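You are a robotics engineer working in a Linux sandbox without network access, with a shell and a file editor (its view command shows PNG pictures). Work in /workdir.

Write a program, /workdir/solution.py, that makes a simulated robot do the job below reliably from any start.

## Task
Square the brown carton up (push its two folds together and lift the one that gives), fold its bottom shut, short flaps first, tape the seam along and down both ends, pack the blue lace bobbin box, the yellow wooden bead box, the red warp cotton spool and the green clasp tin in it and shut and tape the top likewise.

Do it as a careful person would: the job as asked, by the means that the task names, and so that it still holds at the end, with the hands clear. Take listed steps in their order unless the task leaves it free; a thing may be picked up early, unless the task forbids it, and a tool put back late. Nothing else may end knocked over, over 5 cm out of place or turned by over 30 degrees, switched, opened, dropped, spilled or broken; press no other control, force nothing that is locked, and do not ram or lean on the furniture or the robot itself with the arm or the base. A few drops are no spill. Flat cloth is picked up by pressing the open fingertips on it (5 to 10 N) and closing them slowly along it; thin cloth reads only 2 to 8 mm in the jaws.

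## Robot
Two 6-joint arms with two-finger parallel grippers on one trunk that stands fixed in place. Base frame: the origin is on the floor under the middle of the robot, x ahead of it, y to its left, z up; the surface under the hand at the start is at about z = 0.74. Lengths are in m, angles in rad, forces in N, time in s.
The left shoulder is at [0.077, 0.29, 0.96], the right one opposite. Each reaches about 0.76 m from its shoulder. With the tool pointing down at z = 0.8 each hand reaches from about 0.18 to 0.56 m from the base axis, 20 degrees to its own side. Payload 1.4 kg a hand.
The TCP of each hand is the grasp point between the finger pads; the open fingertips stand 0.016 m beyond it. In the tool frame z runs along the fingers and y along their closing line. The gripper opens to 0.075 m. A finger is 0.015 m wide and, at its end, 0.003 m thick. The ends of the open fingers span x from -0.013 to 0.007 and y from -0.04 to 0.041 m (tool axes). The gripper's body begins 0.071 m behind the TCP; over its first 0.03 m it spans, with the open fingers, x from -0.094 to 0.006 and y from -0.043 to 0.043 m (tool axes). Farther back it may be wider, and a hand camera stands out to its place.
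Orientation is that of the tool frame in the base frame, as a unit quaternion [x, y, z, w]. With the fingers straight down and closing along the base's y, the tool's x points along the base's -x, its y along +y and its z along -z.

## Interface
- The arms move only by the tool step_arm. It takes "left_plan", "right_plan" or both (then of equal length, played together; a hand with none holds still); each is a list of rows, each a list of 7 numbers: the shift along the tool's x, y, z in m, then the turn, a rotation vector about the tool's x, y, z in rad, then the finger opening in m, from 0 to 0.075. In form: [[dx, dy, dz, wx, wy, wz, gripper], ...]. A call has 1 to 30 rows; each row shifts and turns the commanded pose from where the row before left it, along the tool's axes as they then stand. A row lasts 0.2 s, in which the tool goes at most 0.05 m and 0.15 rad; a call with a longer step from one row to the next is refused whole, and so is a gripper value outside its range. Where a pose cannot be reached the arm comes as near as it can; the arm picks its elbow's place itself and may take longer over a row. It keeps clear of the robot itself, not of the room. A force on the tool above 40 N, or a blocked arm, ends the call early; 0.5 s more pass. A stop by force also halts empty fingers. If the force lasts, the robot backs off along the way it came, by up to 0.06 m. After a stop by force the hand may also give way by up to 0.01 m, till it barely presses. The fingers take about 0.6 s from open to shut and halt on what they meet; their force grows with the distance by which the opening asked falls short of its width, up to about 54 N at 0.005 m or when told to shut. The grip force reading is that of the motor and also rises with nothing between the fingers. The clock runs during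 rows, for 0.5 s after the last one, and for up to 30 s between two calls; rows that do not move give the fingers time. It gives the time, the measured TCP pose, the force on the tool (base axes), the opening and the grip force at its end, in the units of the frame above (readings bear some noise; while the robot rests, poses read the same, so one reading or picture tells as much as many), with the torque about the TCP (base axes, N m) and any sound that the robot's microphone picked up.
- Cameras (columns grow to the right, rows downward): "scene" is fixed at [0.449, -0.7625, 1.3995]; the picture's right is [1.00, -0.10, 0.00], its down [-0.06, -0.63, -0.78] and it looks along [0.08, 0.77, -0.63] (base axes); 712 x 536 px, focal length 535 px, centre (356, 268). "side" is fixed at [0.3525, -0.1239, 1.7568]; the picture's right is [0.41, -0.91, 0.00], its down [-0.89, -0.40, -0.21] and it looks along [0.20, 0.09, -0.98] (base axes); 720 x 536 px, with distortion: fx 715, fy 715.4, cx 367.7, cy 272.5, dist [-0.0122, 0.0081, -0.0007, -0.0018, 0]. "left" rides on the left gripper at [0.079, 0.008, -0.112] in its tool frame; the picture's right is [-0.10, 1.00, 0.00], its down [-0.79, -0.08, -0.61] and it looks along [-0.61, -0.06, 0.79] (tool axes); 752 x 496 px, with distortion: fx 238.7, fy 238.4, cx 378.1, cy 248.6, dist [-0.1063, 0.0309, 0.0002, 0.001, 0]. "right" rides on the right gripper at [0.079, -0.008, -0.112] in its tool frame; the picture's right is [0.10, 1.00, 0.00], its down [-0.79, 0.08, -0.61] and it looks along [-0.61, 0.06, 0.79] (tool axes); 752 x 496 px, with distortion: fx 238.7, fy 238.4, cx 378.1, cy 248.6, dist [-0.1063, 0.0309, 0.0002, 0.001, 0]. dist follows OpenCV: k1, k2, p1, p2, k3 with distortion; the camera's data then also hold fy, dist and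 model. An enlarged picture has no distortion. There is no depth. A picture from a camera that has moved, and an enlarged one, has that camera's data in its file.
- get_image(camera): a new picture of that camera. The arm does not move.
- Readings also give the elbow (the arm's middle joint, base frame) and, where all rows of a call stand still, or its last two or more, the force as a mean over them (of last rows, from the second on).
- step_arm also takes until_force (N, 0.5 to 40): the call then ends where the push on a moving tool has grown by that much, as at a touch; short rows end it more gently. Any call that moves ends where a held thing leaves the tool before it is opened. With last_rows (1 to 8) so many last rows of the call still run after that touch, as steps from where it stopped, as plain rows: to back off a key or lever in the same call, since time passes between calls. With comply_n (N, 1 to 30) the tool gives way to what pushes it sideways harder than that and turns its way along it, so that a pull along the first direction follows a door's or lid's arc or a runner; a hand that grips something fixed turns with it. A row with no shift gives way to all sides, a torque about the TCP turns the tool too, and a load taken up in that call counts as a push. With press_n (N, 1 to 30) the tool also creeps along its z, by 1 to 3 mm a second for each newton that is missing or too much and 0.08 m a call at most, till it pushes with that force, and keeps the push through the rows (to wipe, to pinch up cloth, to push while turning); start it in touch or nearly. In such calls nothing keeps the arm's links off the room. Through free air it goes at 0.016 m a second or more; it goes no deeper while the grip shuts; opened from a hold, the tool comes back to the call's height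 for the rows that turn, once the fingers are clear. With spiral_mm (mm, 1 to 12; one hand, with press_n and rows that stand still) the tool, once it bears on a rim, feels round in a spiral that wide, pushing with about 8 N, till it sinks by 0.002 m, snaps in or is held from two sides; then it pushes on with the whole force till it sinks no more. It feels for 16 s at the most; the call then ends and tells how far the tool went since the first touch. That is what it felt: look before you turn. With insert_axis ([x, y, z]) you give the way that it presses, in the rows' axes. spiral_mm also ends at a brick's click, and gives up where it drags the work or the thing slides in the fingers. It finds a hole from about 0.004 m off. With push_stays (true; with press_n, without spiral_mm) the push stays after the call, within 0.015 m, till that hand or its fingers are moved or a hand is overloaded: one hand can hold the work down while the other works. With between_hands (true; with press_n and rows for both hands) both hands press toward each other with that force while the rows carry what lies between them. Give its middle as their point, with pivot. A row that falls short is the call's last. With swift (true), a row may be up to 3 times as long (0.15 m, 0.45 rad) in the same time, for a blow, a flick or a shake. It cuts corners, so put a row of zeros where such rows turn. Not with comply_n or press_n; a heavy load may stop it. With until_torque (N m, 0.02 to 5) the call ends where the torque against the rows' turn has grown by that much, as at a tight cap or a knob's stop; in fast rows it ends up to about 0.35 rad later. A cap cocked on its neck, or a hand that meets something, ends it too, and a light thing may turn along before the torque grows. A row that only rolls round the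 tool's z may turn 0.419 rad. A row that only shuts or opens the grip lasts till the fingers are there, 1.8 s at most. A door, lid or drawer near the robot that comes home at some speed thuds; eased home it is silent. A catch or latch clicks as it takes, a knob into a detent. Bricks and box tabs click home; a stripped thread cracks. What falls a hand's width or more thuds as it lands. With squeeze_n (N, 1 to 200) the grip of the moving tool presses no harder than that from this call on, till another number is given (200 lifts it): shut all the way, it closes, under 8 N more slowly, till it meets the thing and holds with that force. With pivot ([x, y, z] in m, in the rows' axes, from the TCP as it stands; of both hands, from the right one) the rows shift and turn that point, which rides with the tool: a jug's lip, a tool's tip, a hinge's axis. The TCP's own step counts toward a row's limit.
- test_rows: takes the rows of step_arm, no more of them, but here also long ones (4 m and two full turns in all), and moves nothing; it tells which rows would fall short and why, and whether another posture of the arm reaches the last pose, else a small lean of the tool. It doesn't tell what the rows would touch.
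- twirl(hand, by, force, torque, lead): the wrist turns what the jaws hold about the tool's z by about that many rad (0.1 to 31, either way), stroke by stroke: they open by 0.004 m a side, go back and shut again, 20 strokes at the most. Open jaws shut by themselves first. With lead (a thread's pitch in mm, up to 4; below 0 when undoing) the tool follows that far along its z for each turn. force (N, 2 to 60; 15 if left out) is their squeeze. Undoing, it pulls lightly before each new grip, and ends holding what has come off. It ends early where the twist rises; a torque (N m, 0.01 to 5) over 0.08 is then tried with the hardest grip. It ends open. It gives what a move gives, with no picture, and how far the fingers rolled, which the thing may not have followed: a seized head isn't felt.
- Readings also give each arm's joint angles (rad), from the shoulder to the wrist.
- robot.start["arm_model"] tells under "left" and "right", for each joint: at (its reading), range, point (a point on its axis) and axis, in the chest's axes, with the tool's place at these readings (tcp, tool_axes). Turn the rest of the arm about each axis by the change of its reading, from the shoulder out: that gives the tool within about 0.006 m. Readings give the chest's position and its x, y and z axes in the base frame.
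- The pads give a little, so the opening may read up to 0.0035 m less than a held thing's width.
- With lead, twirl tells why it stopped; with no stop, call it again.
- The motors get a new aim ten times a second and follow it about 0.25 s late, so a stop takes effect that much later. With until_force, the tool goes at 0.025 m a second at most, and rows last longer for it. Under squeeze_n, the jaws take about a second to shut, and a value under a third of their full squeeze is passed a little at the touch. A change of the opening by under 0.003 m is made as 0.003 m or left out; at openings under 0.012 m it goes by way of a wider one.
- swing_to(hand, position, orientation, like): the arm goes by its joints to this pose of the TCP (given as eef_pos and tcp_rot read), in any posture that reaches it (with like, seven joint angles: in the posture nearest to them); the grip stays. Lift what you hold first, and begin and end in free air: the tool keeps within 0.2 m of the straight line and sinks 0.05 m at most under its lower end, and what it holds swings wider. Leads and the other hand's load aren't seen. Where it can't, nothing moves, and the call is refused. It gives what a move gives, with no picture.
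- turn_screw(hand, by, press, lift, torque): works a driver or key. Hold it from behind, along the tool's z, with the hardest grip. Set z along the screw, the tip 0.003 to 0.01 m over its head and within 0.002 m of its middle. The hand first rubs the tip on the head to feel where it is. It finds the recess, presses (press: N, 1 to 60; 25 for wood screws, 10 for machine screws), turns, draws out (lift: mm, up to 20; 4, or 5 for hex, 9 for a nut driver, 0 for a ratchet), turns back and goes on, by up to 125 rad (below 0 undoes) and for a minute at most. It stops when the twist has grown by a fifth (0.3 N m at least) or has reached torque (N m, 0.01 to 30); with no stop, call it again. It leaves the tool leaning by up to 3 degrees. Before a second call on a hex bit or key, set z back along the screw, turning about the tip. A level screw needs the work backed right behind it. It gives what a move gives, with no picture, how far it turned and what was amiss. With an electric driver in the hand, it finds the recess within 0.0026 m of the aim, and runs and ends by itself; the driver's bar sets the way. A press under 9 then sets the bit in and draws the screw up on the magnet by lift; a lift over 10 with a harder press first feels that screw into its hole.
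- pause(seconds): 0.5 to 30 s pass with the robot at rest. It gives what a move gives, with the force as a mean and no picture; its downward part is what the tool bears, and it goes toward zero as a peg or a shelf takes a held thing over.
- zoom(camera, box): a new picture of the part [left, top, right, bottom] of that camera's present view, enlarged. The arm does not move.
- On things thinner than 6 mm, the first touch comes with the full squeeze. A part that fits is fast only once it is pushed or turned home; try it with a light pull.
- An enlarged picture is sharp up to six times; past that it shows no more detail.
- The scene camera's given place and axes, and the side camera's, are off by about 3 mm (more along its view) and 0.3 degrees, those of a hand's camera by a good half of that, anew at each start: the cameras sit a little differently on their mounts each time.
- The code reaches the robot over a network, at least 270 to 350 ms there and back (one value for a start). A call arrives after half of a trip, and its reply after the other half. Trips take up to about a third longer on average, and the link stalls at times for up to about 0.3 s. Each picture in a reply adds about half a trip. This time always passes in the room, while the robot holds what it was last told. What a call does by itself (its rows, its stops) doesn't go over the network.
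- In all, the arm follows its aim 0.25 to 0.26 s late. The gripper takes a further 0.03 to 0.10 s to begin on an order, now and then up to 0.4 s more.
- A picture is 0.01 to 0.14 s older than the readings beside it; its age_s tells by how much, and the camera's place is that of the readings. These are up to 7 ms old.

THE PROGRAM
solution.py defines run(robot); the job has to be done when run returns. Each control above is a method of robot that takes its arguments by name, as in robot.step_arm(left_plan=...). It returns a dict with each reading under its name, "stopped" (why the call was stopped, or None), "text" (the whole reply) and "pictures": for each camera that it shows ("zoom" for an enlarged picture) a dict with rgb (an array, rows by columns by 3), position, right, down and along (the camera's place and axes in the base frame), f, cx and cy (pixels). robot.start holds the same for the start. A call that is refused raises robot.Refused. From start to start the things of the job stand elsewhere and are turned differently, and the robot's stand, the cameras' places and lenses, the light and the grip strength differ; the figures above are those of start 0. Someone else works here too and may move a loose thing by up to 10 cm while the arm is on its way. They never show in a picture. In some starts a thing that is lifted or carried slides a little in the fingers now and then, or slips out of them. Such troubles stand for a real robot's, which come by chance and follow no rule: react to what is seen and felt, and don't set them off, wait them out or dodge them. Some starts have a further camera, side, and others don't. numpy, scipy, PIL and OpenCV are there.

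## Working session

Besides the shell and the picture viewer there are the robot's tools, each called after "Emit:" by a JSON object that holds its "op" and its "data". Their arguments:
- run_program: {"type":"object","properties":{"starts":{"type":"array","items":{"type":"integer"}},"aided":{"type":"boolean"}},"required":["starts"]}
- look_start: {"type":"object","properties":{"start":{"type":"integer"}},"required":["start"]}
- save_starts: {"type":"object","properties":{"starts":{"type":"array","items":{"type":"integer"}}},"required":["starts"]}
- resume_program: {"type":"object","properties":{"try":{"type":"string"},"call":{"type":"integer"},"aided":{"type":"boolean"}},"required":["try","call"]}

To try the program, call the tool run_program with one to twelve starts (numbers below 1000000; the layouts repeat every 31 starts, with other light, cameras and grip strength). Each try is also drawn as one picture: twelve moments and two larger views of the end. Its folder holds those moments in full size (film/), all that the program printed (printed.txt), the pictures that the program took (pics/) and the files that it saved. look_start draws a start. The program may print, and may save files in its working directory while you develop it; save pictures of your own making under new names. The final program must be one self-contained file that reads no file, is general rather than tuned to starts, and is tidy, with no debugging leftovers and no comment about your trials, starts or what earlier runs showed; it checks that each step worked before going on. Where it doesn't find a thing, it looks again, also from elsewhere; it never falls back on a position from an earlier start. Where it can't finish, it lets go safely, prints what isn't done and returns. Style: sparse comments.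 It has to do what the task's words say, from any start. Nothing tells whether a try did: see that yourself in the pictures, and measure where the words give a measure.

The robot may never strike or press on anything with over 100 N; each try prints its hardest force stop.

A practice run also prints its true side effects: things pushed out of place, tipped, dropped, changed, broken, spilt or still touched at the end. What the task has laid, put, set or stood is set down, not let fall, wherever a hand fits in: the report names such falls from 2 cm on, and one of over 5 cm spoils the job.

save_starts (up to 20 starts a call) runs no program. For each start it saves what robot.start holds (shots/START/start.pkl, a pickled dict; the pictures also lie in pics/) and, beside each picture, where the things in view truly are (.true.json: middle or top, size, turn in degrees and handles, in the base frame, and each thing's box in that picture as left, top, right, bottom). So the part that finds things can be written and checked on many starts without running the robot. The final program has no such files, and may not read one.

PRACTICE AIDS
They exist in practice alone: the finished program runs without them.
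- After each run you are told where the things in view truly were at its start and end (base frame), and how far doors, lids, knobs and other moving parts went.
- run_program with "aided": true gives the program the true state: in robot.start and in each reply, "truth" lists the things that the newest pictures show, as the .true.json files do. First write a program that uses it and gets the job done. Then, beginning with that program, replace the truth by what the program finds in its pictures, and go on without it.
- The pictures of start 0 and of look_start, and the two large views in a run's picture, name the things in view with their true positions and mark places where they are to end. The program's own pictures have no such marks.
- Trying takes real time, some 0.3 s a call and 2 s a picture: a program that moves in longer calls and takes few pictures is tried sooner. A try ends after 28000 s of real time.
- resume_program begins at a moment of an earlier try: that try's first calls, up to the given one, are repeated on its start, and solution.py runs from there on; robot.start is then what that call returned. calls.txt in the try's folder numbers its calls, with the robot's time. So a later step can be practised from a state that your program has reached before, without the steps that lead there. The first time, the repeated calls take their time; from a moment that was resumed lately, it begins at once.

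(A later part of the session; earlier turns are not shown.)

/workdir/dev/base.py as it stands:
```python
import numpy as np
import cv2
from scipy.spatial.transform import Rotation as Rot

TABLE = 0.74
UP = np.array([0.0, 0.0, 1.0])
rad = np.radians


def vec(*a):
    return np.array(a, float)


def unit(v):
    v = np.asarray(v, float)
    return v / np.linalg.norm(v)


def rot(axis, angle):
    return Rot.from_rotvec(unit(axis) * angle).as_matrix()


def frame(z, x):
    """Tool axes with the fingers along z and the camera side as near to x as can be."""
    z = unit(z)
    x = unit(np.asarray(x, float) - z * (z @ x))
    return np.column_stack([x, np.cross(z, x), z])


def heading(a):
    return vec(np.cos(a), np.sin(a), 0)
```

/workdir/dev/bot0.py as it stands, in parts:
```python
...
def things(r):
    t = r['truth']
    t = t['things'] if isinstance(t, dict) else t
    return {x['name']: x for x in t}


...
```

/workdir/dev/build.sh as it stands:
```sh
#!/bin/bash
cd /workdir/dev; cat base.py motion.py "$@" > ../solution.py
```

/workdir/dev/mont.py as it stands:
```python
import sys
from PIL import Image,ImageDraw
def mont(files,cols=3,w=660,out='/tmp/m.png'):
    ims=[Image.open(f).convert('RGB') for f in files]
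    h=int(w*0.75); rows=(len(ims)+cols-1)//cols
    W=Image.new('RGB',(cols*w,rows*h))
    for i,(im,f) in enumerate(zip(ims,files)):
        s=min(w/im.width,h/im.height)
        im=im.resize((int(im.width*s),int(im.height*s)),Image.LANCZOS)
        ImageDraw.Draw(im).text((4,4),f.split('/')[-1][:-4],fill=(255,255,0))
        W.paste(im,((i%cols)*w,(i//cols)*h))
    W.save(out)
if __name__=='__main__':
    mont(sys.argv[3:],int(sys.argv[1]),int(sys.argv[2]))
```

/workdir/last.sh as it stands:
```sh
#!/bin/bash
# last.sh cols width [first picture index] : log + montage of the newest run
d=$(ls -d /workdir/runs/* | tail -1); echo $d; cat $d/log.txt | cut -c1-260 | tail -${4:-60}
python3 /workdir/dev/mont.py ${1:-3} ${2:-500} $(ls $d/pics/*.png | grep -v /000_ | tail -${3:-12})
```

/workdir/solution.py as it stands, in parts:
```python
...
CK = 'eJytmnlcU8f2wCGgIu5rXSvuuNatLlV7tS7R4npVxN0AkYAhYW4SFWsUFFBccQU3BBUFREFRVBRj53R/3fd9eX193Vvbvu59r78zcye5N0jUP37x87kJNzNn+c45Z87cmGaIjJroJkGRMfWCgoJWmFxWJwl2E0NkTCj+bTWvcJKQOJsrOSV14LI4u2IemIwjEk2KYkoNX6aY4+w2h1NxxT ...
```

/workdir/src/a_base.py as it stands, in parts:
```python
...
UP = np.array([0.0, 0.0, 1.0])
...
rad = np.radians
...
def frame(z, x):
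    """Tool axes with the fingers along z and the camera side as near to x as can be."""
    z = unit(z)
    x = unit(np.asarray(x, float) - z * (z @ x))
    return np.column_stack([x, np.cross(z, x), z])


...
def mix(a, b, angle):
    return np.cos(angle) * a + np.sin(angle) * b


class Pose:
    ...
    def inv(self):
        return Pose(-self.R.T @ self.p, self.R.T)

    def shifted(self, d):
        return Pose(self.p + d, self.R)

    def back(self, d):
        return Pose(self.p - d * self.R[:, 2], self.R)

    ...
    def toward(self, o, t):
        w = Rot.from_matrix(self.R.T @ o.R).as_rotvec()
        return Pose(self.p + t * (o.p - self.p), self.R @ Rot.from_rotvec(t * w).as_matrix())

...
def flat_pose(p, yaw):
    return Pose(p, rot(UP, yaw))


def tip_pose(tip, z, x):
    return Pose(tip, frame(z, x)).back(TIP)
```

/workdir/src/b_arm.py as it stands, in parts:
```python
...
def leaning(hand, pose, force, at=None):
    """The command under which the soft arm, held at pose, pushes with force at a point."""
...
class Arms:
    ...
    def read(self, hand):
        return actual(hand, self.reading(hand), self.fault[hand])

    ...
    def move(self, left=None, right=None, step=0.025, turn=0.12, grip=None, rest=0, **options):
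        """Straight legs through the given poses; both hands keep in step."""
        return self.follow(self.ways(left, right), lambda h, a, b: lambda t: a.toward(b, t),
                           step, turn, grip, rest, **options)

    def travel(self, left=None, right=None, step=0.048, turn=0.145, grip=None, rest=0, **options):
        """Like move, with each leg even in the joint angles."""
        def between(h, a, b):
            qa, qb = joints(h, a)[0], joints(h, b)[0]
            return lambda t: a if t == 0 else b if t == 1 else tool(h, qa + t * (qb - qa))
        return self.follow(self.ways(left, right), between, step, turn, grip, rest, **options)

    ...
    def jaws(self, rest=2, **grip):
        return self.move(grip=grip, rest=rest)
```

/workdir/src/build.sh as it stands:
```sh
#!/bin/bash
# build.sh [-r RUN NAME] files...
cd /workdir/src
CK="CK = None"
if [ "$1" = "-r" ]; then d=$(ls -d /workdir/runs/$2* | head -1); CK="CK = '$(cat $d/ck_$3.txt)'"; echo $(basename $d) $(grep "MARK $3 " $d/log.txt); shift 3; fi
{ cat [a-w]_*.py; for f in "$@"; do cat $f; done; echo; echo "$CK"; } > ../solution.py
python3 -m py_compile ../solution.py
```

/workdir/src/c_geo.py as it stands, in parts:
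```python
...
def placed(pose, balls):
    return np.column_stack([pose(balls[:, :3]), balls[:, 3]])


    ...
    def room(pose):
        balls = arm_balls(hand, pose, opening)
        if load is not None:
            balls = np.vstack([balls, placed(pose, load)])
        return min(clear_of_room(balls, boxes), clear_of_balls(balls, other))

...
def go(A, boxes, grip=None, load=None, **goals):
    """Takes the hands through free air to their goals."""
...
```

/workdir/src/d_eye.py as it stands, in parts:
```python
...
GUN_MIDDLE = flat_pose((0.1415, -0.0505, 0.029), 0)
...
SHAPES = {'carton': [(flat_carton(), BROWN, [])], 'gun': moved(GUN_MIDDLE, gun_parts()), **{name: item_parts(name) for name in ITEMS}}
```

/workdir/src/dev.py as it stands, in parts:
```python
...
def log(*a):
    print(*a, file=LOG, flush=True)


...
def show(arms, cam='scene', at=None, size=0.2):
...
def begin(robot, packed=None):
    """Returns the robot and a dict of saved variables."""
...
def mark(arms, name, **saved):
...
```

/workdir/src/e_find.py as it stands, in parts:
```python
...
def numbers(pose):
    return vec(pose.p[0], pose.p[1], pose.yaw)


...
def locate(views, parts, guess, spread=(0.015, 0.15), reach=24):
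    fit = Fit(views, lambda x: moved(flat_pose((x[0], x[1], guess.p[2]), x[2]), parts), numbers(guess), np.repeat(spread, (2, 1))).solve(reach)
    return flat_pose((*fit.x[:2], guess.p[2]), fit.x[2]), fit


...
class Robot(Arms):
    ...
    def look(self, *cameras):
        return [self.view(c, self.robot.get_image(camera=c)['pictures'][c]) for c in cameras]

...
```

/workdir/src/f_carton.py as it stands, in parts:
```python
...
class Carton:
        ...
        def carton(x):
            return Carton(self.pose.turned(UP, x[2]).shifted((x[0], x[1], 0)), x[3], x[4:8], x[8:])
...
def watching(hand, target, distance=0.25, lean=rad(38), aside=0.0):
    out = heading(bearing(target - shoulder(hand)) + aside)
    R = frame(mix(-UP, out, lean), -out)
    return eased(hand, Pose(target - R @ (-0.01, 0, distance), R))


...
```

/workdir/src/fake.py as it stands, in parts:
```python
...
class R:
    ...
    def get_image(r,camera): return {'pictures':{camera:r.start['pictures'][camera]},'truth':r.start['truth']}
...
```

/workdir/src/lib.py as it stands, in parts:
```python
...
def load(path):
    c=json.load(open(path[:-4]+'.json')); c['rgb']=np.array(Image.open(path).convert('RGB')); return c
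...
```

View /tmp/m.png

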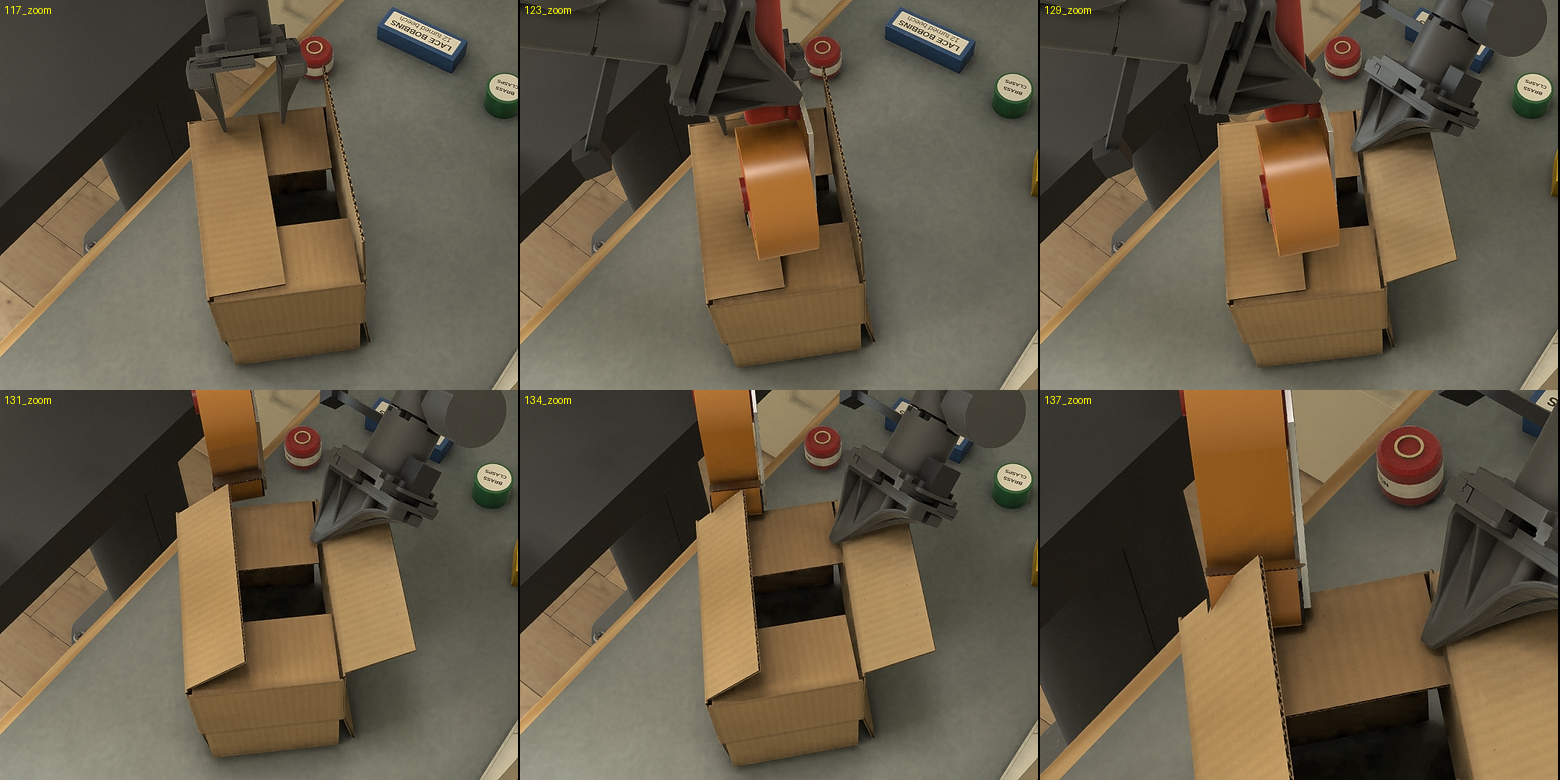

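```bash
cd /workdir/src; cat > i_tape.py <<'EOF'


# ---------------------------------------------------------------- taping

def gun_grip(back, tilt, side):
    return Pose((-back, 0.033, -0.007), frame((np.sin(tilt), 0, -np.cos(tilt)), (side, 0, 0)))


CARRY_GRIP, WORK_GRIP = gun_grip(0.22, 0, -1), gun_grip(0.19, rad(25), 1)
GUN_READY = rad(58)
GUN_BALLS = np.array([(-0.105, 0.058, 0, 0.059), (0, 0, 0, 0.03), (-0.04, 0.02, 0, 0.035), (-0.27, 0.033, 0, 0.022)])


def see_gun(A):
    guess = A.things['gun']
    go(A, room(A), right=watching('right', guess.p, 0.2, rad(30)), grip={'right': 0.05})
    pose, fit = locate(A.look('right', *A.fixed), SHAPES['gun'], guess)
    log('   gun', numbers(guess), numbers(pose), fit.support, A.robot.now.get('red tape gun', {}).get('centre'))
    A.things['gun'] = pose


def grasp_gun(A, grip):
    pose = A.things['gun'] * GUN_MIDDLE * grip
    go(A, room(A), right=pose.back(0.08), grip={'right': 0.05})
    A.move(right=pose, rest=1)
    A.jaws(right=0)
    return pose


def shift_gun(A, goal):
    start = A.things['gun']
    grasp_gun(A, CARRY_GRIP)
    way = [start.toward(goal, k / 4) * GUN_MIDDLE * CARRY_GRIP for k in range(5)]
    A.move(right=[p.shifted(0.012 * UP) for p in way] + way[-1:], step=0.02)
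    A.jaws(right=0.05)
    A.move(right=A.cmd['right'].back(0.08))
    A.things['gun'] = goal


def take_gun(A):
    see_gun(A)
    shift_gun(A, flat_pose(A.things['gun'].p, GUN_READY))
    pose = grasp_gun(A, WORK_GRIP)
    A.move(right=pose.shifted(0.15 * UP))
    A.load['right'] = placed(WORK_GRIP.inv(), GUN_BALLS)


def gun_pose(roller, along, lean):
    """The gun upright over its roller, its handle leaning back from the way it goes."""
    down, side = -mix(UP, along, rad(lean)), np.cross(UP, along)
    return Pose(roller, np.column_stack([down, np.cross(side, down), side]))


def taper(box, y, z, lean, force=(0, 0), x=0.0):
    roller = box((x, y, z))
    gun = gun_pose(roller, box.R[:, 1], lean)
    return leaning('right', leaning('right', gun * WORK_GRIP, 5.3 * UP, gun((-0.11, 0.05, 0))), box.R @ (0, *force), roller)


def hold_pose(box, z, y=0.075, force=0.0):
    return leaning('left', box * tip_pose((0, y, z), (0, -np.tan(rad(42)), -1), (0, 1, 0)), -force * UP)


def keep_pose(box, z, force=0.0, y=0.04):
    return leaning('left', box * tip_pose((0.05, y, z), (-1, -0.9, -1), (0, 1, 0)), -force * UP)
EOF
cat > x_t.py <<'EOF'
def run(robot):
    A, S = begin(robot, CK)
    B = A.carton.pose
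    take_gun(A)
    go(A, room(A), left=hold_pose(B, 0.08), grip={'left': 0.06})
    A.move(left=hold_pose(B, 0.045), step=0.012)
    A.move(left=[hold_pose(B, 0.035, force=3), hold_pose(B, 0.02, force=7), hold_pose(B, 0.006, force=14)], step=0.008, rest=1)
    A.travel(right=[taper(B, -0.21, -0.02, 0, x=-0.08), taper(B, -0.14, -0.06, 0)])
    show(A, at=B.p, size=0.25)
    mark(A, 'gun')
    A.move(right=[taper(B, -0.115, -0.06, 0), taper(B, -0.115, -0.06, 0, (5, 0))], step=0.008, rest=2)
    A.move(right=taper(B, -0.115, -0.01, 0, (5, 2)), step=0.008)
    A.move(right=[taper(B, -0.103 - 0.012 * np.cos(a), 0.003 + 0.012 * np.sin(a), 5, (5, -7 * np.sin(a))) for a in rad([0, 30, 60, 90])] + [taper(B, -0.04, 0.015, 10, (3, -8))], step=0.008)
    show(A, at=B.p, size=0.25)
    mark(A, 'top')
    A.move(left=[hold_pose(B, 0.006, force=3), hold_pose(B, 0.03, 0.08)], step=0.012)
    A.move(left=keep_pose(B, 0.03), grip={'left': 0})
    A.move(left=[keep_pose(B, 0.005), keep_pose(B, 0.003, 10)], step=0.008, rest=1)
    show(A, at=B.p, size=0.25)
    A.move(right=[taper(B, 0.03, 0.015, 30, (3, -8)), taper(B, 0.09, 0.015, 50, (3, -8))], step=0.01)
    show(A, at=B.p, size=0.25)
    mark(A, 'edge')
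    A.move(right=[taper(B, 0.103 + 0.012 * np.sin(a), 0.003 + 0.012 * np.cos(a), 56, (2 * np.cos(a) - 5 * np.sin(a), -7 * np.cos(a) - 2 * np.sin(a))) for a in rad([0, 30, 60, 90])], step=0.006)
    show(A, at=B.p, size=0.25)
    A.move(right=taper(B, 0.115, -0.06, 56, (-5, -2)), step=0.008)
    show(A, 'side', at=B((0, 0.1, -0.02)), size=0.15)
    A.robot.get_image(camera='left')
    A.robot.get_image(camera='right')
    mark(A, 'down')
EOF
./build.sh -r 049_start24 long dev.py x_t.py && python3 fake.py 24
```

```text
049_start24 == MARK long call 97
== MARK gun call 117
== MARK top call 122
== MARK edge call 129
== MARK down call 136
#136 t68 r [274 33 993] e[-0 0 0|0 -0 -0] F[0 -1 -0] o0.0 ['']
```

Emit:
{"op": "resume_program", "data": {"try": "049_start24", "call": 97, "aided": true}}

```text
start 24: the program ran to its end; ended at 271 s after 39 calls; force stops 0; side effects: carton back bottom is still touched; tape gun is still touched; picture: runs/050_start24/film.png
truly, at the start (base frame, m): brown carton middle [0.395, -0.1, 0.741], turned -90.0 degrees; blue lace bobbin box middle [0.352, 0.221, 0.754], turned -176.0 degrees; brown carton inside top [0.35, -0.1, 0.813], turned -90.0 degrees; yellow wooden bead box middle [0.601, 0.135, 0.758], turned -154.0 degrees; red warp cotton spool middle [0.259, 0.109, 0.761], turned -59.0 degrees; green clasp tin middle [0.489, 0.201, 0.757], turned -168.0 degrees; brown carton left bottom flap middle [0.313, -0.07, 0.747], turned to 0.0 degrees (shut 90.0, open 0.0); brown carton front bottom flap middle [0.31, -0.1, 0.741], turned to 0.0 degrees (shut 90.0, open 0.0); brown carton left wall middle [0.395, -0.07, 0.747], turned to 2.0 degrees (shut 90.0, open 0.0); brown carton back bottom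 flap middle [0.309, -0.24, 0.75], turned to 0.0 degrees (shut 90.0, open 0.0); brown carton back wall middle [0.395, -0.24, 0.75], turned to 178.0 degrees (shut 90.0, open 0.0); brown carton left top flap middle [0.477, -0.07, 0.747], turned to 0.0 degrees (shut 90.0, open 0.0); brown carton front top flap middle [0.48, -0.1, 0.741], turned to 0.0 degrees (shut 90.0, open 0.0); brown carton back top flap middle [0.48, -0.24, 0.75], turned to 0.0 degrees (shut 90.0, open 0.0); red tape gun middle [0.414, -0.486, 0.769], turned 10.0 degrees; door lever middle [0.089, 0.522, 1.021], turned to -0.0 degrees (shut 0.0, open 40.0)
truly, at the end (base frame, m): brown carton middle [0.369, -0.193, 0.86], turned -49.0 degrees; blue lace bobbin box middle [0.352, 0.221, 0.754], turned -176.0 degrees; brown carton inside top [0.423, -0.146, 0.905], turned -49.0 degrees; yellow wooden bead box middle [0.601, 0.135, 0.758], turned -154.0 degrees; red warp cotton spool middle [0.259, 0.109, 0.761], turned -59.0 degrees; green clasp tin middle [0.489, 0.201, 0.757], turned -168.0 degrees; brown carton back bottom flap middle [0.455, -0.127, 0.91], turned to 90.5 degrees (shut 90.0, open 0.0); brown carton left bottom flap middle [0.381, -0.099, 0.904], turned to 94.4 degrees (shut 90.0, open 0.0); red tape gun middle [0.299, -0.028, 1.008], turned -57.0 degrees; brown carton back wall middle [0.482, -0.104, 0.86], turned to 92.7 degrees (shut 90.0, open 0.0); brown carton left wall middle [0.359, -0.071, 0.86], turned to 87.3 degrees (shut 90.0, open 0.0); brown carton front bottom flap middle [0.396, -0.169, 0.91], turned to 90.4 degrees (shut 90.0, open 0.0); brown carton right bottom flap middle [0.47, -0.198, 0.904], turned to 95.3 degrees (shut 90.0, open 0.0); brown carton back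 top flap middle [0.481, -0.105, 0.775], turned to 0.9 degrees (shut 90.0, open 0.0); brown carton left top flap middle [0.359, -0.071, 0.778], turned to 0.0 degrees (shut 90.0, open 0.0); brown carton right wall middle [0.492, -0.226, 0.86], turned to 87.3 degrees (shut 90.0, open 0.0)
truly, parts that move: brown carton left bottom flap turns from 90 (shut) to 0 (open) degrees: 0 at the start, 0 to 156.1 on the way, 94.4 at the end; brown carton front bottom flap turns from 90 (shut) to 0 (open) degrees: 0 at the start, 0 to 90.5 on the way, 90.4 at the end; brown carton left wall turns from 90 (shut) to 0 (open) degrees: 2 at the start, 2 to 87.4 on the way, 87.3 at the end; brown carton back bottom flap turns from 90 (shut) to 0 (open) degrees: 0 at the start, -2.9 to 90.5 on the way, 90.5 at the end; brown carton back wall turns from 90 (shut) to 0 (open) degrees: 178 at the start, 92.6 to 178 on the way, 92.7 at the end; brown carton left top flap turns from 90 (shut) to 0 (open) degrees: 0 at the start, 0 to 0 on the way, 0 at the end; brown carton front top flap turns from 90 (shut) to 0 (open) degrees: 0 at the start, -2.2 to 1.8 on the way, 0.4 at the end; brown carton back top flap turns from 90 (shut) to 0 (open) degrees: 0 at the start, 0 to 4.2 on the way, 0.9 at the end
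```

```bash
cd /workdir; rm -f /tmp/m.png; ./last.sh 3 520 9 60
```

```text
/workdir/runs/050_start24
#98 t196 r [319 -431 910] e[1 1 2|0 -0 0] F[1 0 2] o49.9 
   gun [ 0.4154 -0.4815  0.1872] [ 0.416  -0.4814  0.1898] 0.829959231619458 [0.414, -0.486, 0.769]
#102 t200 r [342 -513 844] e[0 1 2|0 -1 -0] F[-3 2 0] o49.9 
#103 t202 r [343 -513 765] e[1 0 3|0 -0 -0] F[-1 1 1] o49.9 
#104 t203 r [343 -514 765] e[1 -0 3|0 -0 -0] F[2 -2 2] o21.8 
#105 t206 r [391 -558 765] e[1 -0 3|-0 -0 -0] F[-4 2 2] o21.8 
#106 t209 r [391 -558 766] e[1 -1 4|-0 -0 -1] F[-1 -0 0] o49.9 
#107 t211 r [388 -558 842] e[-1 -0 -0|-0 -0 -0] F[4 -2 -1] o49.9 
#108 t216 r [386 -560 836] e[-1 0 1|-1 -0 0] F[0 -0 1] o49.9 
#109 t218 r [405 -533 765] e[-0 -1 3|-0 -0 1] F[-1 0 4] o49.9 
#110 t220 r [406 -533 765] e[1 -1 3|-0 -0 -0] F[-0 -1 4] o21.8 
#111 t222 r [403 -538 905] e[-2 -6 -7|-2 1 0] F[-1 2 -5] o21.8 
#112 t223 l [371 -78 1001] e[-1 1 -0|0 -0 -0] F[-1 1 0] o60.1 
#113 t225 l [370 -78 967] e[-2 1 0|0 -0 -0] F[-0 -0 2] o60.1 
#114 t228 l [369 -76 924] e[15 -19 24|-6 -4 -0] F[-4 4 18] o59.5 
#115 t234 r [545 -268 1042] e[-7 1 -12|0 4 -1] F[5 -2 -2] o21.8 
   PIC116 bb=90 bw=93 fb=90 ft=0 lb=94 lt=0 lw=87 rb=95 rw=87 carton[0.37, -0.192, 0.86] -49.0 90 pe gun[0.549, -0.286, 0.992] -140.0 89
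#117 t236 r [545 -268 1042] e[-7 1 -12|0 4 -0] F[3 -2 -4] o21.8 
== MARK gun call 117
#118 t239 r [528 -249 1043] e[13 -19 -5|-7 -5 -2] F[2 -3 -6] o21.8 
#119 t241 r [530 -248 1096] e[14 -19 -7|-7 -4 -3] F[3 -4 -7] o21.8 ['heard: rip']
#120 t245 r [449 -160 1115] e[4 1 9|1 -2 0] F[2 -1 5] o21.8 ['heard: rip, rip, rip']
   PIC121 bb=90 bt=2 bw=93 fb=90 ft=0 lb=94 lt=0 lw=87 rb=95 carton[0.37, -0.192, 0.86] -49.0 90 pe gun[0.457, -0.183, 1.069] -57.0 89
#122 t247 r [449 -159 1115] e[4 2 9|1 -2 0] F[1 -2 4] o21.8 
== MARK top call 122
#123 t249 l [368 -75 951] e[-1 0 -1|-0 0 0] F[4 -4 2] o60.1 
#124 t251 l [442 -67 949] e[1 1 -0|0 -1 0] F[-7 4 -0] o0.0 
#125 t254 l [441 -68 922] e[-4 -11 24|-6 2 -1] F[2 0 14] o0.0 
   PIC126 bb=90 bt=1 bw=93 fb=90 lb=94 lt=0 lw=87 rb=95 rw=87 carton[0.37, -0.192, 0.86] -49.0 90 pe gun[0.457, -0.183, 1.069] -57.0 89
#127 t261 r [288 31 1073] e[2 -8 6|-4 -3 -1] F[0 0 3] o21.8 ['heard: rip, rip, rip']
   PIC128 bb=90 bt=1 bw=93 fb=90 lb=94 lt=0 lw=87 rb=95 rw=87 carton[0.369, -0.192, 0.86] -49.0 90 pe gun[0.311, 0.001, 1.04] -46.0 91
#129 t262 r [283 40 1063] e[-3 1 -4|0 1 1] F[0 -1 -3] o21.8 
== MARK edge call 129
#130 t265 r [271 38 1050] e[-3 6 -7|2 2 2] F[0 -0 -2] o21.8 
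   PIC131 bb=90 bt=1 bw=93 fb=90 lb=94 lt=0 lw=87 rb=95 rw=87 carton[0.369, -0.192, 0.86] -49.0 90 pe gun[0.297, -0.007, 1.043] -53.0 88
#132 t268 r [274 21 1001] e[0 -12 8|-9 -3 -1] F[0 1 8] o21.8 
   PIC133 bb=90 bt=1 bw=93 fb=90 lb=94 lt=0 lw=87 rb=95 rw=87 carton[0.369, -0.193, 0.86] -49.0 90 pe gun[0.299, -0.028, 1.008] -57.0 85
#136 t271 r [274 20 1001] e[0 -12 8|-9 -3 -1] F[-0 0 8] o21.8 
== MARK down call 136
```

View /tmp/m.png

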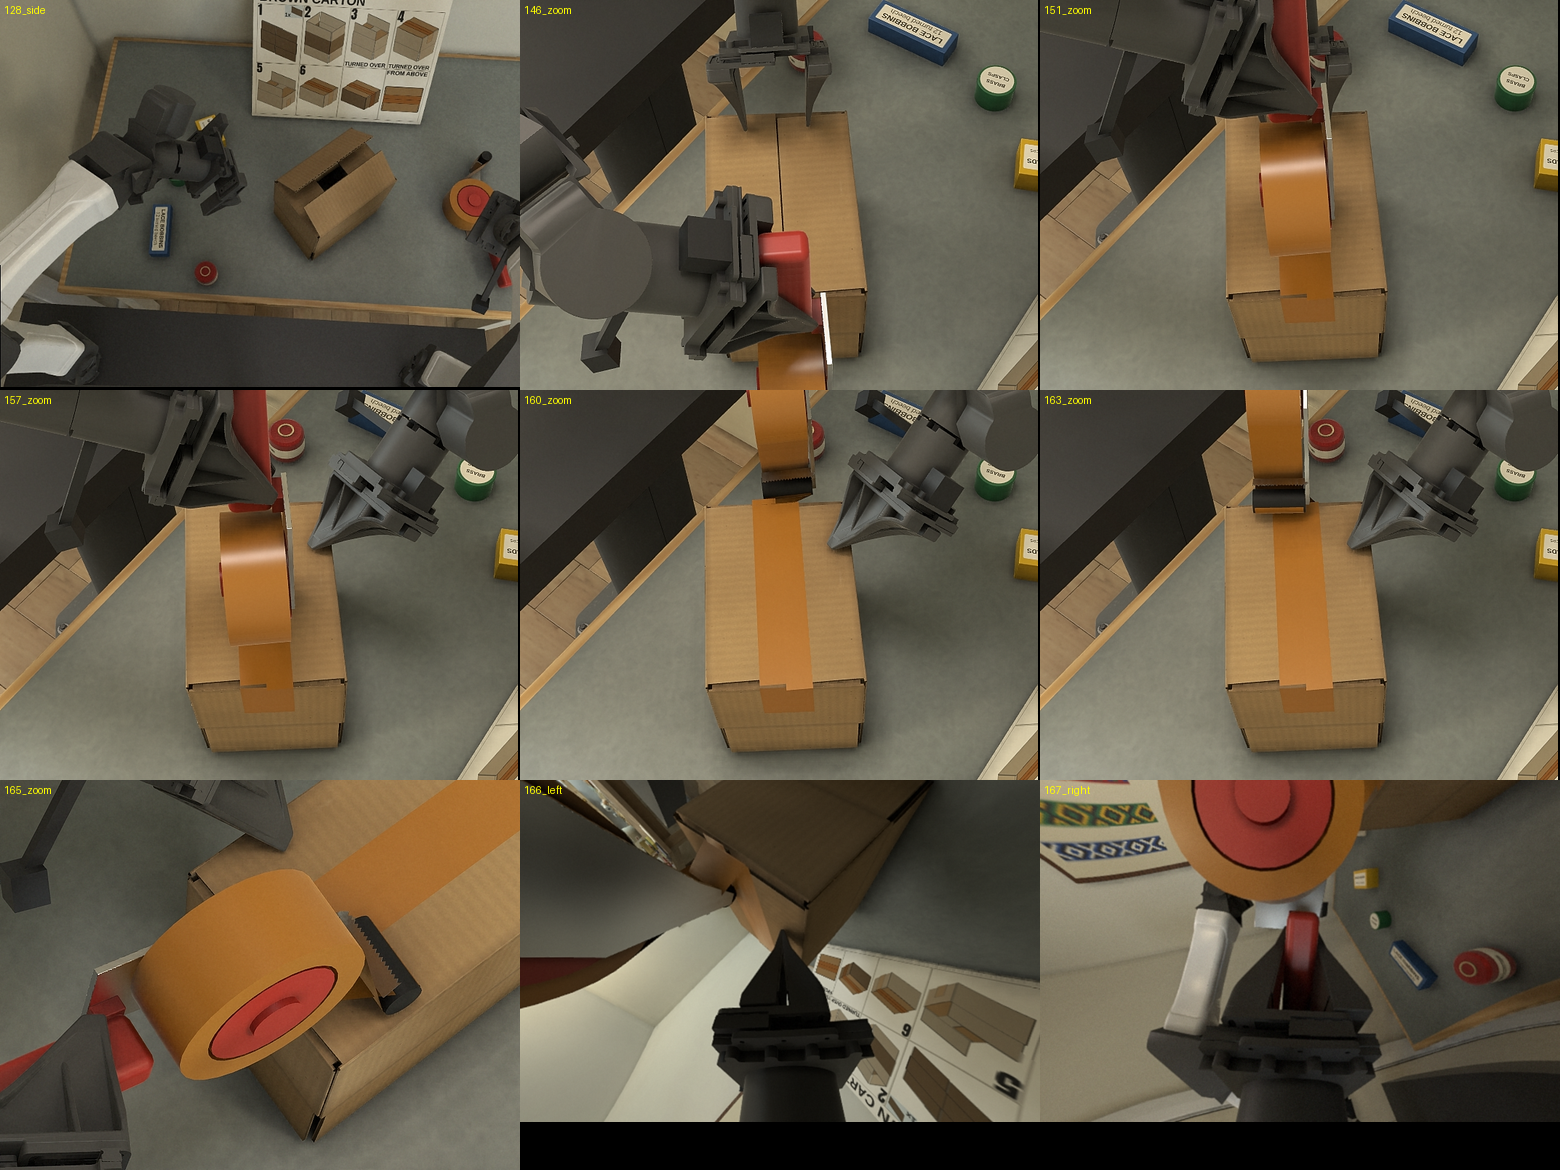

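```bash
cd /workdir; python3 - <<'EOF'
import pickle,cv2,numpy as np
R=pickle.load(open('runs/050_start24/rec.pkl','rb'))
for n,c,s in R:
    if n in (119,120,127,130,132): print(n,[l for l in s['text'].split('\n') if not l.startswith(('time','left_','right_','chest'))])
def crop(f,box,k):
    im=cv2.imread('runs/050_start24/pics/'+f)[box[1]:box[3],box[0]:box[2]]
    return cv2.resize(im,(780,585),interpolation=cv2.INTER_CUBIC)
print(cv2.imread('runs/050_start24/pics/160_zoom.png').shape)
a=crop('160_zoom.png',(260,60,500,240),1);b=crop('163_zoom.png',(260,60,500,240),1);c=crop('166_left.png',(140,0,460,240),1);d=crop('165_zoom.png',(0,0,720,536),1)
cv2.imwrite('/tmp/m.png',np.vstack([np.hstack([a,b]),np.hstack([c,d])]))
EOF
```

```text
119 ["right joints allow a turn about the tool's z of: [2.443, -1.745]", 'heard: rip']
120 ["right joints allow a turn about the tool's z of: [2.443, -1.745]", 'heard: rip, rip, rip']
127 ["right joints allow a turn about the tool's z of: [2.443, -1.571]", 'heard: rip, rip, rip']
130 ["right joints allow a turn about the tool's z of: [2.793, -1.222]"]
132 ["right joints allow a turn about the tool's z of: [2.793, -1.222]"]
(536, 712, 3)
```

View /tmp/m.png

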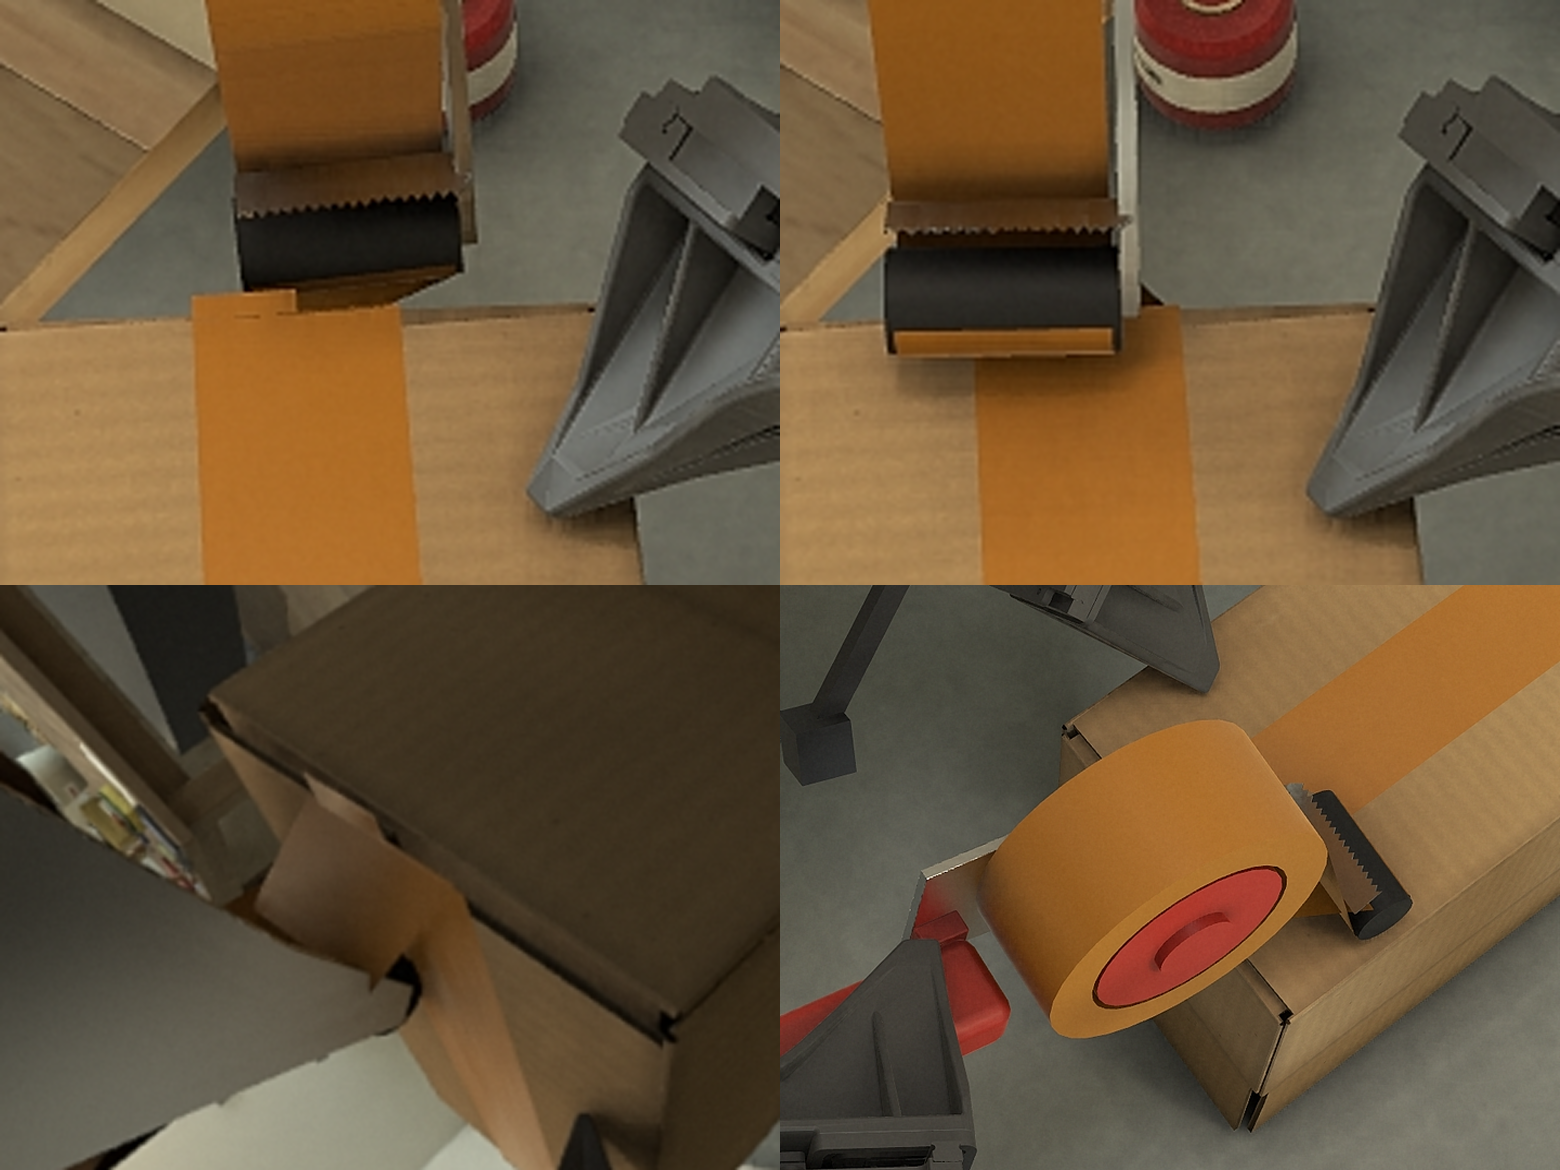

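```bash
cd /workdir/src; cat >> dev.py <<'EOF'


def where(A, cam=None, **k):
    G = A.carton.pose.inv() * A.read('right') * WORK_GRIP.inv()
    msg = f"   roller {np.round(G.p * 1000)} lean {np.degrees(np.arctan2(-G.R[1, 0], -G.R[2, 0])):.0f} side {np.degrees(np.arcsin(G.R[0, 0])):.0f} yaw {np.degrees(np.arcsin(G.R[1, 2])):.0f}"
    if cam:
        th = show(A, cam, **k)
        if 'red tape gun' in th:
            c = A.carton.pose.inv()(th['red tape gun']['centre'])
            msg += f" true-est centre {np.round((c - G((-0.1415, 0.0505, 0))) * 1000)}"
    log(msg)
EOF
cat > x_t.py <<'EOF'
def run(robot):
    A, S = begin(robot, CK)
    B = A.carton.pose
    where(A, 'scene', at=B.p, size=0.25)
    A.move(left=[hold_pose(B, 0.006, force=3), hold_pose(B, 0.03, 0.08)], step=0.012)
    A.move(left=keep_pose(B, 0.03), grip={'left': 0})
    A.move(left=[keep_pose(B, 0.005), keep_pose(B, 0.003, 10)], step=0.008, rest=1)
    A.move(right=[taper(B, 0.03, 0.013, 15, (2, -7))], step=0.01)
    where(A)
    A.move(right=[taper(B, 0.08, 0.013, 20, (2, -6))], step=0.01)
    where(A, 'scene', at=B((0, 0.1, 0)), size=0.12)
    A.move(right=[taper(B, 0.1, 0.013, 25, (2, -2)), taper(B, 0.125, 0.008, 35, (2, 0))], step=0.008)
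    where(A, 'scene', at=B((0, 0.1, 0)), size=0.12)
    mark(A, 'edge')
    A.move(right=[taper(B, 0.128, -0.025, 60, (1, -2))], step=0.008)
    where(A, 'left')
    A.move(right=[taper(B, 0.113, -0.025, 60, (0, -2)), taper(B, 0.113, -0.025, 60, (-4, -2))], step=0.008)
    where(A, 'left')
    A.move(right=taper(B, 0.113, -0.08, 60, (-4, -2)), step=0.008)
    where(A, 'left')
    mark(A, 'down')
    for lean in 45, 35, 25:
        A.move(right=taper(B, 0.113, -0.08, lean, (-4, -2)), step=0.008)
        where(A, 'left')
    A.move(right=taper(B, 0.14, -0.085, 25, (0, -1)), step=0.008)
    where(A, 'left')
    mark(A, 'cut')
EOF
./build.sh -r 050_start24 top dev.py x_t.py && python3 fake.py 24
```

```text
050_start24 == MARK top call 122
== MARK edge call 132
== MARK down call 139
== MARK cut call 148
#148 t34 r [314 5 1022] e[-0 -0 0|0 -0 -0] F[0 -1 -0] o0.0 ['']
```

Emit:
{"op": "resume_program", "data": {"try": "050_start24", "call": 122, "aided": true}}

```text
start 24: the program ran to its end; ended at 287 s after 26 calls; force stops 0; side effects: carton back bottom is still touched; tape gun is still touched; picture: runs/051_start24/film.png
truly, at the start (base frame, m): brown carton middle [0.395, -0.1, 0.741], turned -90.0 degrees; blue lace bobbin box middle [0.352, 0.221, 0.754], turned -176.0 degrees; brown carton inside top [0.35, -0.1, 0.813], turned -90.0 degrees; yellow wooden bead box middle [0.601, 0.135, 0.758], turned -154.0 degrees; red warp cotton spool middle [0.259, 0.109, 0.761], turned -59.0 degrees; green clasp tin middle [0.489, 0.201, 0.757], turned -168.0 degrees; brown carton left bottom flap middle [0.313, -0.07, 0.747], turned to 0.0 degrees (shut 90.0, open 0.0); brown carton front bottom flap middle [0.31, -0.1, 0.741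], turned to 0.0 degrees (shut 90.0, open 0.0); brown carton left wall middle [0.395, -0.07, 0.747], turned to 2.0 degrees (shut 90.0, open 0.0); brown carton back bottom flap middle [0.309, -0.24, 0.75], turned to 0.0 degrees (shut 90.0, open 0.0); brown carton back wall middle [0.395, -0.24, 0.75], turned to 178.0 degrees (shut 90.0, open 0.0); brown carton left top flap middle [0.477, -0.07, 0.747], turned to 0.0 degrees (shut 90.0, open 0.0); brown carton front top flap middle [0.48, -0.1, 0.741], turned to 0.0 degrees (shut 90.0, open 0.0); brown carton back top flap middle [0.48, -0.24, 0.75], turned to 0.0 degrees (shut 90.0, open 0.0); red tape gun middle [0.414, -0.486, 0.769], turned 10.0 degrees; door lever middle [0.089, 0.522, 1.021], turned to -0.0 degrees (shut 0.0, open 40.0)
truly, at the end (base frame, m): brown carton middle [0.393, -0.206, 0.86], turned -43.0 degrees; blue lace bobbin box middle [0.352, 0.221, 0.754], turned -176.0 degrees; brown carton inside top [0.442, -0.154, 0.905], turned -43.0 degrees; yellow wooden bead box middle [0.601, 0.135, 0.758], turned -154.0 degrees; red warp cotton spool middle [0.259, 0.109, 0.761], turned -59.0 degrees; green clasp tin middle [0.489, 0.201, 0.757], turned -168.0 degrees; brown carton back bottom flap middle [0.472, -0.132, 0.91], turned to 90.4 degrees (shut 90.0, open 0.0); brown carton left bottom flap middle [0.396, -0.111, 0.904], turned to 94.3 degrees (shut 90.0, open 0.0); red tape gun middle [0.327, -0.03, 0.974], turned -52.0 degrees; brown carton back wall middle [0.496, -0.106, 0.86], turned to 92.7 degrees (shut 90.0, open 0.0); brown carton left wall middle [0.371, -0.086, 0.86], turned to 87.3 degrees (shut 90.0, open 0.0); brown carton front bottom flap middle [0.418, -0.18, 0.91],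 turned to 90.4 degrees (shut 90.0, open 0.0); brown carton right bottom flap middle [0.494, -0.2, 0.904], turned to 95.3 degrees (shut 90.0, open 0.0); brown carton back top flap middle [0.495, -0.107, 0.775], turned to 2.3 degrees (shut 90.0, open 0.0); brown carton left top flap middle [0.371, -0.086, 0.778], turned to 0.0 degrees (shut 90.0, open 0.0); brown carton right wall middle [0.519, -0.226, 0.861], turned to 87.3 degrees (shut 90.0, open 0.0)
truly, parts that move: brown carton left bottom flap turns from 90 (shut) to 0 (open) degrees: 0 at the start, 0 to 94.4 on the way, 94.3 at the end; brown carton front bottom flap turns from 90 (shut) to 0 (open) degrees: 0 at the start, 0 to 90.4 on the way, 90.4 at the end; brown carton left wall turns from 90 (shut) to 0 (open) degrees: 2 at the start, 2 to 87.3 on the way, 87.3 at the end; brown carton back bottom flap turns from 90 (shut) to 0 (open) degrees: 0 at the start, 0 to 90.5 on the way, 90.4 at the end; brown carton back wall turns from 90 (shut) to 0 (open) degrees: 178 at the start, 92.7 to 178 on the way, 92.7 at the end; brown carton left top flap turns from 90 (shut) to 0 (open) degrees: 0 at the start, 0 to 0 on the way, 0 at the end; brown carton front top flap turns from 90 (shut) to 0 (open) degrees: 0 at the start, 0 to 0.5 on the way, 0.3 at the end; brown carton back top flap turns from 90 (shut) to 0 (open) degrees: 0 at the start, 0 to 2.6 on the way, 2.3 at the end
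```

```bash
cd /workdir; rm -f /tmp/m.png; ./last.sh 3 520 9 60
```

```text
/workdir/runs/051_start24
   PIC123 bb=90 bt=2 bw=93 fb=90 ft=0 lb=94 lt=0 lw=87 rb=95 carton[0.37, -0.192, 0.86] -49.0 90 pe gun[0.457, -0.183, 1.069] -57.0 89
   roller [-1. -9. 13.] lean 5 side -0 yaw -1 true-est centre [-3. -1.  1.]
#124 t249 l [368 -75 950] e[-1 1 -2|-0 0 -0] F[-0 -0 -2] o60.1 
#125 t252 l [442 -68 950] e[1 1 1|0 -0 0] F[-5 2 -1] o0.0 
#126 t254 l [441 -67 922] e[-5 -11 23|-6 2 -1] F[-5 3 11] o0.0 
#127 t257 r [399 -98 1116] e[4 0 8|1 -2 0] F[3 -0 4] o21.8 ['heard: rip']
   roller [ 3. 45. 13.] lean 13 side 1 yaw -1
#128 t259 r [355 -47 1114] e[1 0 4|0 -1 0] F[-2 -3 -1] o21.8 ['heard: rip']
   PIC129 bb=90 bt=1 bw=93 fb=90 lb=94 lt=0 lw=87 rb=95 rw=87 carton[0.369, -0.192, 0.86] -49.0 90 pe gun[0.371, -0.077, 1.073] -48.0 90
   roller [ 5. 96. 13.] lean 18 side 1 yaw -1 true-est centre [-2. -2. -0.]
#130 t263 r [294 24 1093] e[-5 0 -12|-1 3 1] F[-1 -4 -5] o21.8 
   PIC131 bb=90 bt=1 bw=93 fb=90 lb=94 lt=0 lw=87 rb=95 rw=87 carton[0.369, -0.192, 0.86] -49.0 90 pe gun[0.317, -0.013, 1.06] -49.0 90
   roller [  5. 142.   5.] lean 32 side 1 yaw -1 true-est centre [-1. -2. -1.]
#132 t265 r [294 24 1093] e[-5 0 -12|-1 3 1] F[-1 -3 -5] o21.8 
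== MARK edge call 132
#133 t268 r [251 74 1007] e[-3 4 -7|1 2 1] F[-0 -2 -3] o21.8 
   PIC134 bb=90 bt=1 bw=93 fb=90 lb=94 lt=0 lw=87 rb=95 rw=87 carton[0.369, -0.192, 0.86] -49.0 90 pe gun[0.281, 0.031, 0.996] -49.0 90
   roller [  4. 139. -33.] lean 57 side 1 yaw -1 true-est centre [ 1. -2.  0.]
#135 t271 r [262 58 1008] e[-5 16 -9|6 3 3] F[-2 6 -4] o21.8 ['heard: rip']
   PIC136 bb=90 bt=1 bw=93 fb=90 lb=94 lt=0 lw=87 rb=95 rw=87 carton[0.369, -0.192, 0.86] -49.0 90 pe gun[0.29, 0.016, 0.998] -50.0 90
   roller [  1. 115. -27.] lean 59 side 0 yaw 0 true-est centre [ 0.  1. -1.]
#137 t274 r [262 58 956] e[-6 15 -5|7 3 3] F[-2 2 -2] o21.8 ['heard: rip']
   PIC138 bb=90 bt=1 bw=93 fb=90 lb=94 lt=0 lw=87 rb=95 rw=87 carton[0.369, -0.193, 0.86] -49.0 90 pe gun[0.291, 0.016, 0.947] -49.0 91
   roller [  1. 115. -79.] lean 59 side 0 yaw 0 true-est centre [2. 0. 0.]
#139 t275 r [262 58 956] e[-6 15 -5|7 3 3] F[-2 3 -2] o21.8 
== MARK down call 139
#140 t278 r [287 28 990] e[-8 16 -6|7 3 3] F[-2 7 -5] o21.8 
   PIC141 bb=90 bt=0 bw=93 fb=90 lb=94 lt=0 lw=87 rb=95 rw=87 carton[0.374, -0.196, 0.86] -47.0 90 pe gun[0.312, -0.011, 0.968] -50.0 90
   roller [ -1. 111. -77.] lean 45 side 0 yaw 0 true-est centre [ 0.  1. -0.]
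#142 t280 r [307 12 1012] e[-9 22 -1|6 3 3] F[-4 9 -2] o21.8 
   PIC143 bb=90 bt=2 bw=93 fb=90 lb=94 lt=0 lw=87 rb=95 rw=87 carton[0.383, -0.2, 0.86] -46.0 90 pe gun[0.329, -0.023, 0.983] -48.0 91
   roller [  7. 112. -71.] lean 36 side 1 yaw -0 true-est centre [ 0.  2. -0.]
#144 t282 r [328 -8 1029] e[-10 24 4|7 2 4] F[-7 9 3] o21.8 
   PIC145 bb=90 bt=3 bw=93 fb=90 lb=94 lt=0 lw=87 rb=95 rw=87 carton[0.394, -0.205, 0.86] -43.0 90 pe gun[0.347, -0.037, 0.993] -43.0 93
   roller [ 17. 115. -66.] lean 26 side 3 yaw -1 true-est centre [-0.  3. -0.]
#146 t285 r [308 4 1012] e[-6 -1 -10|-1 2 1] F[-0 -2 -7] o21.8 
   PIC147 bb=90 bt=2 bw=93 fb=90 lb=94 lt=0 lw=87 rb=95 rw=87 carton[0.393, -0.206, 0.86] -43.0 90 pe gun[0.327, -0.03, 0.974] -52.0 89
   roller [ -2. 140. -84.] lean 25 side -0 yaw -0 true-est centre [-1. -2. -1.]
#148 t287 r [308 5 1012] e[-6 -0 -10|-1 2 1] F[-1 -3 -5] o21.8 
== MARK cut call 148
```

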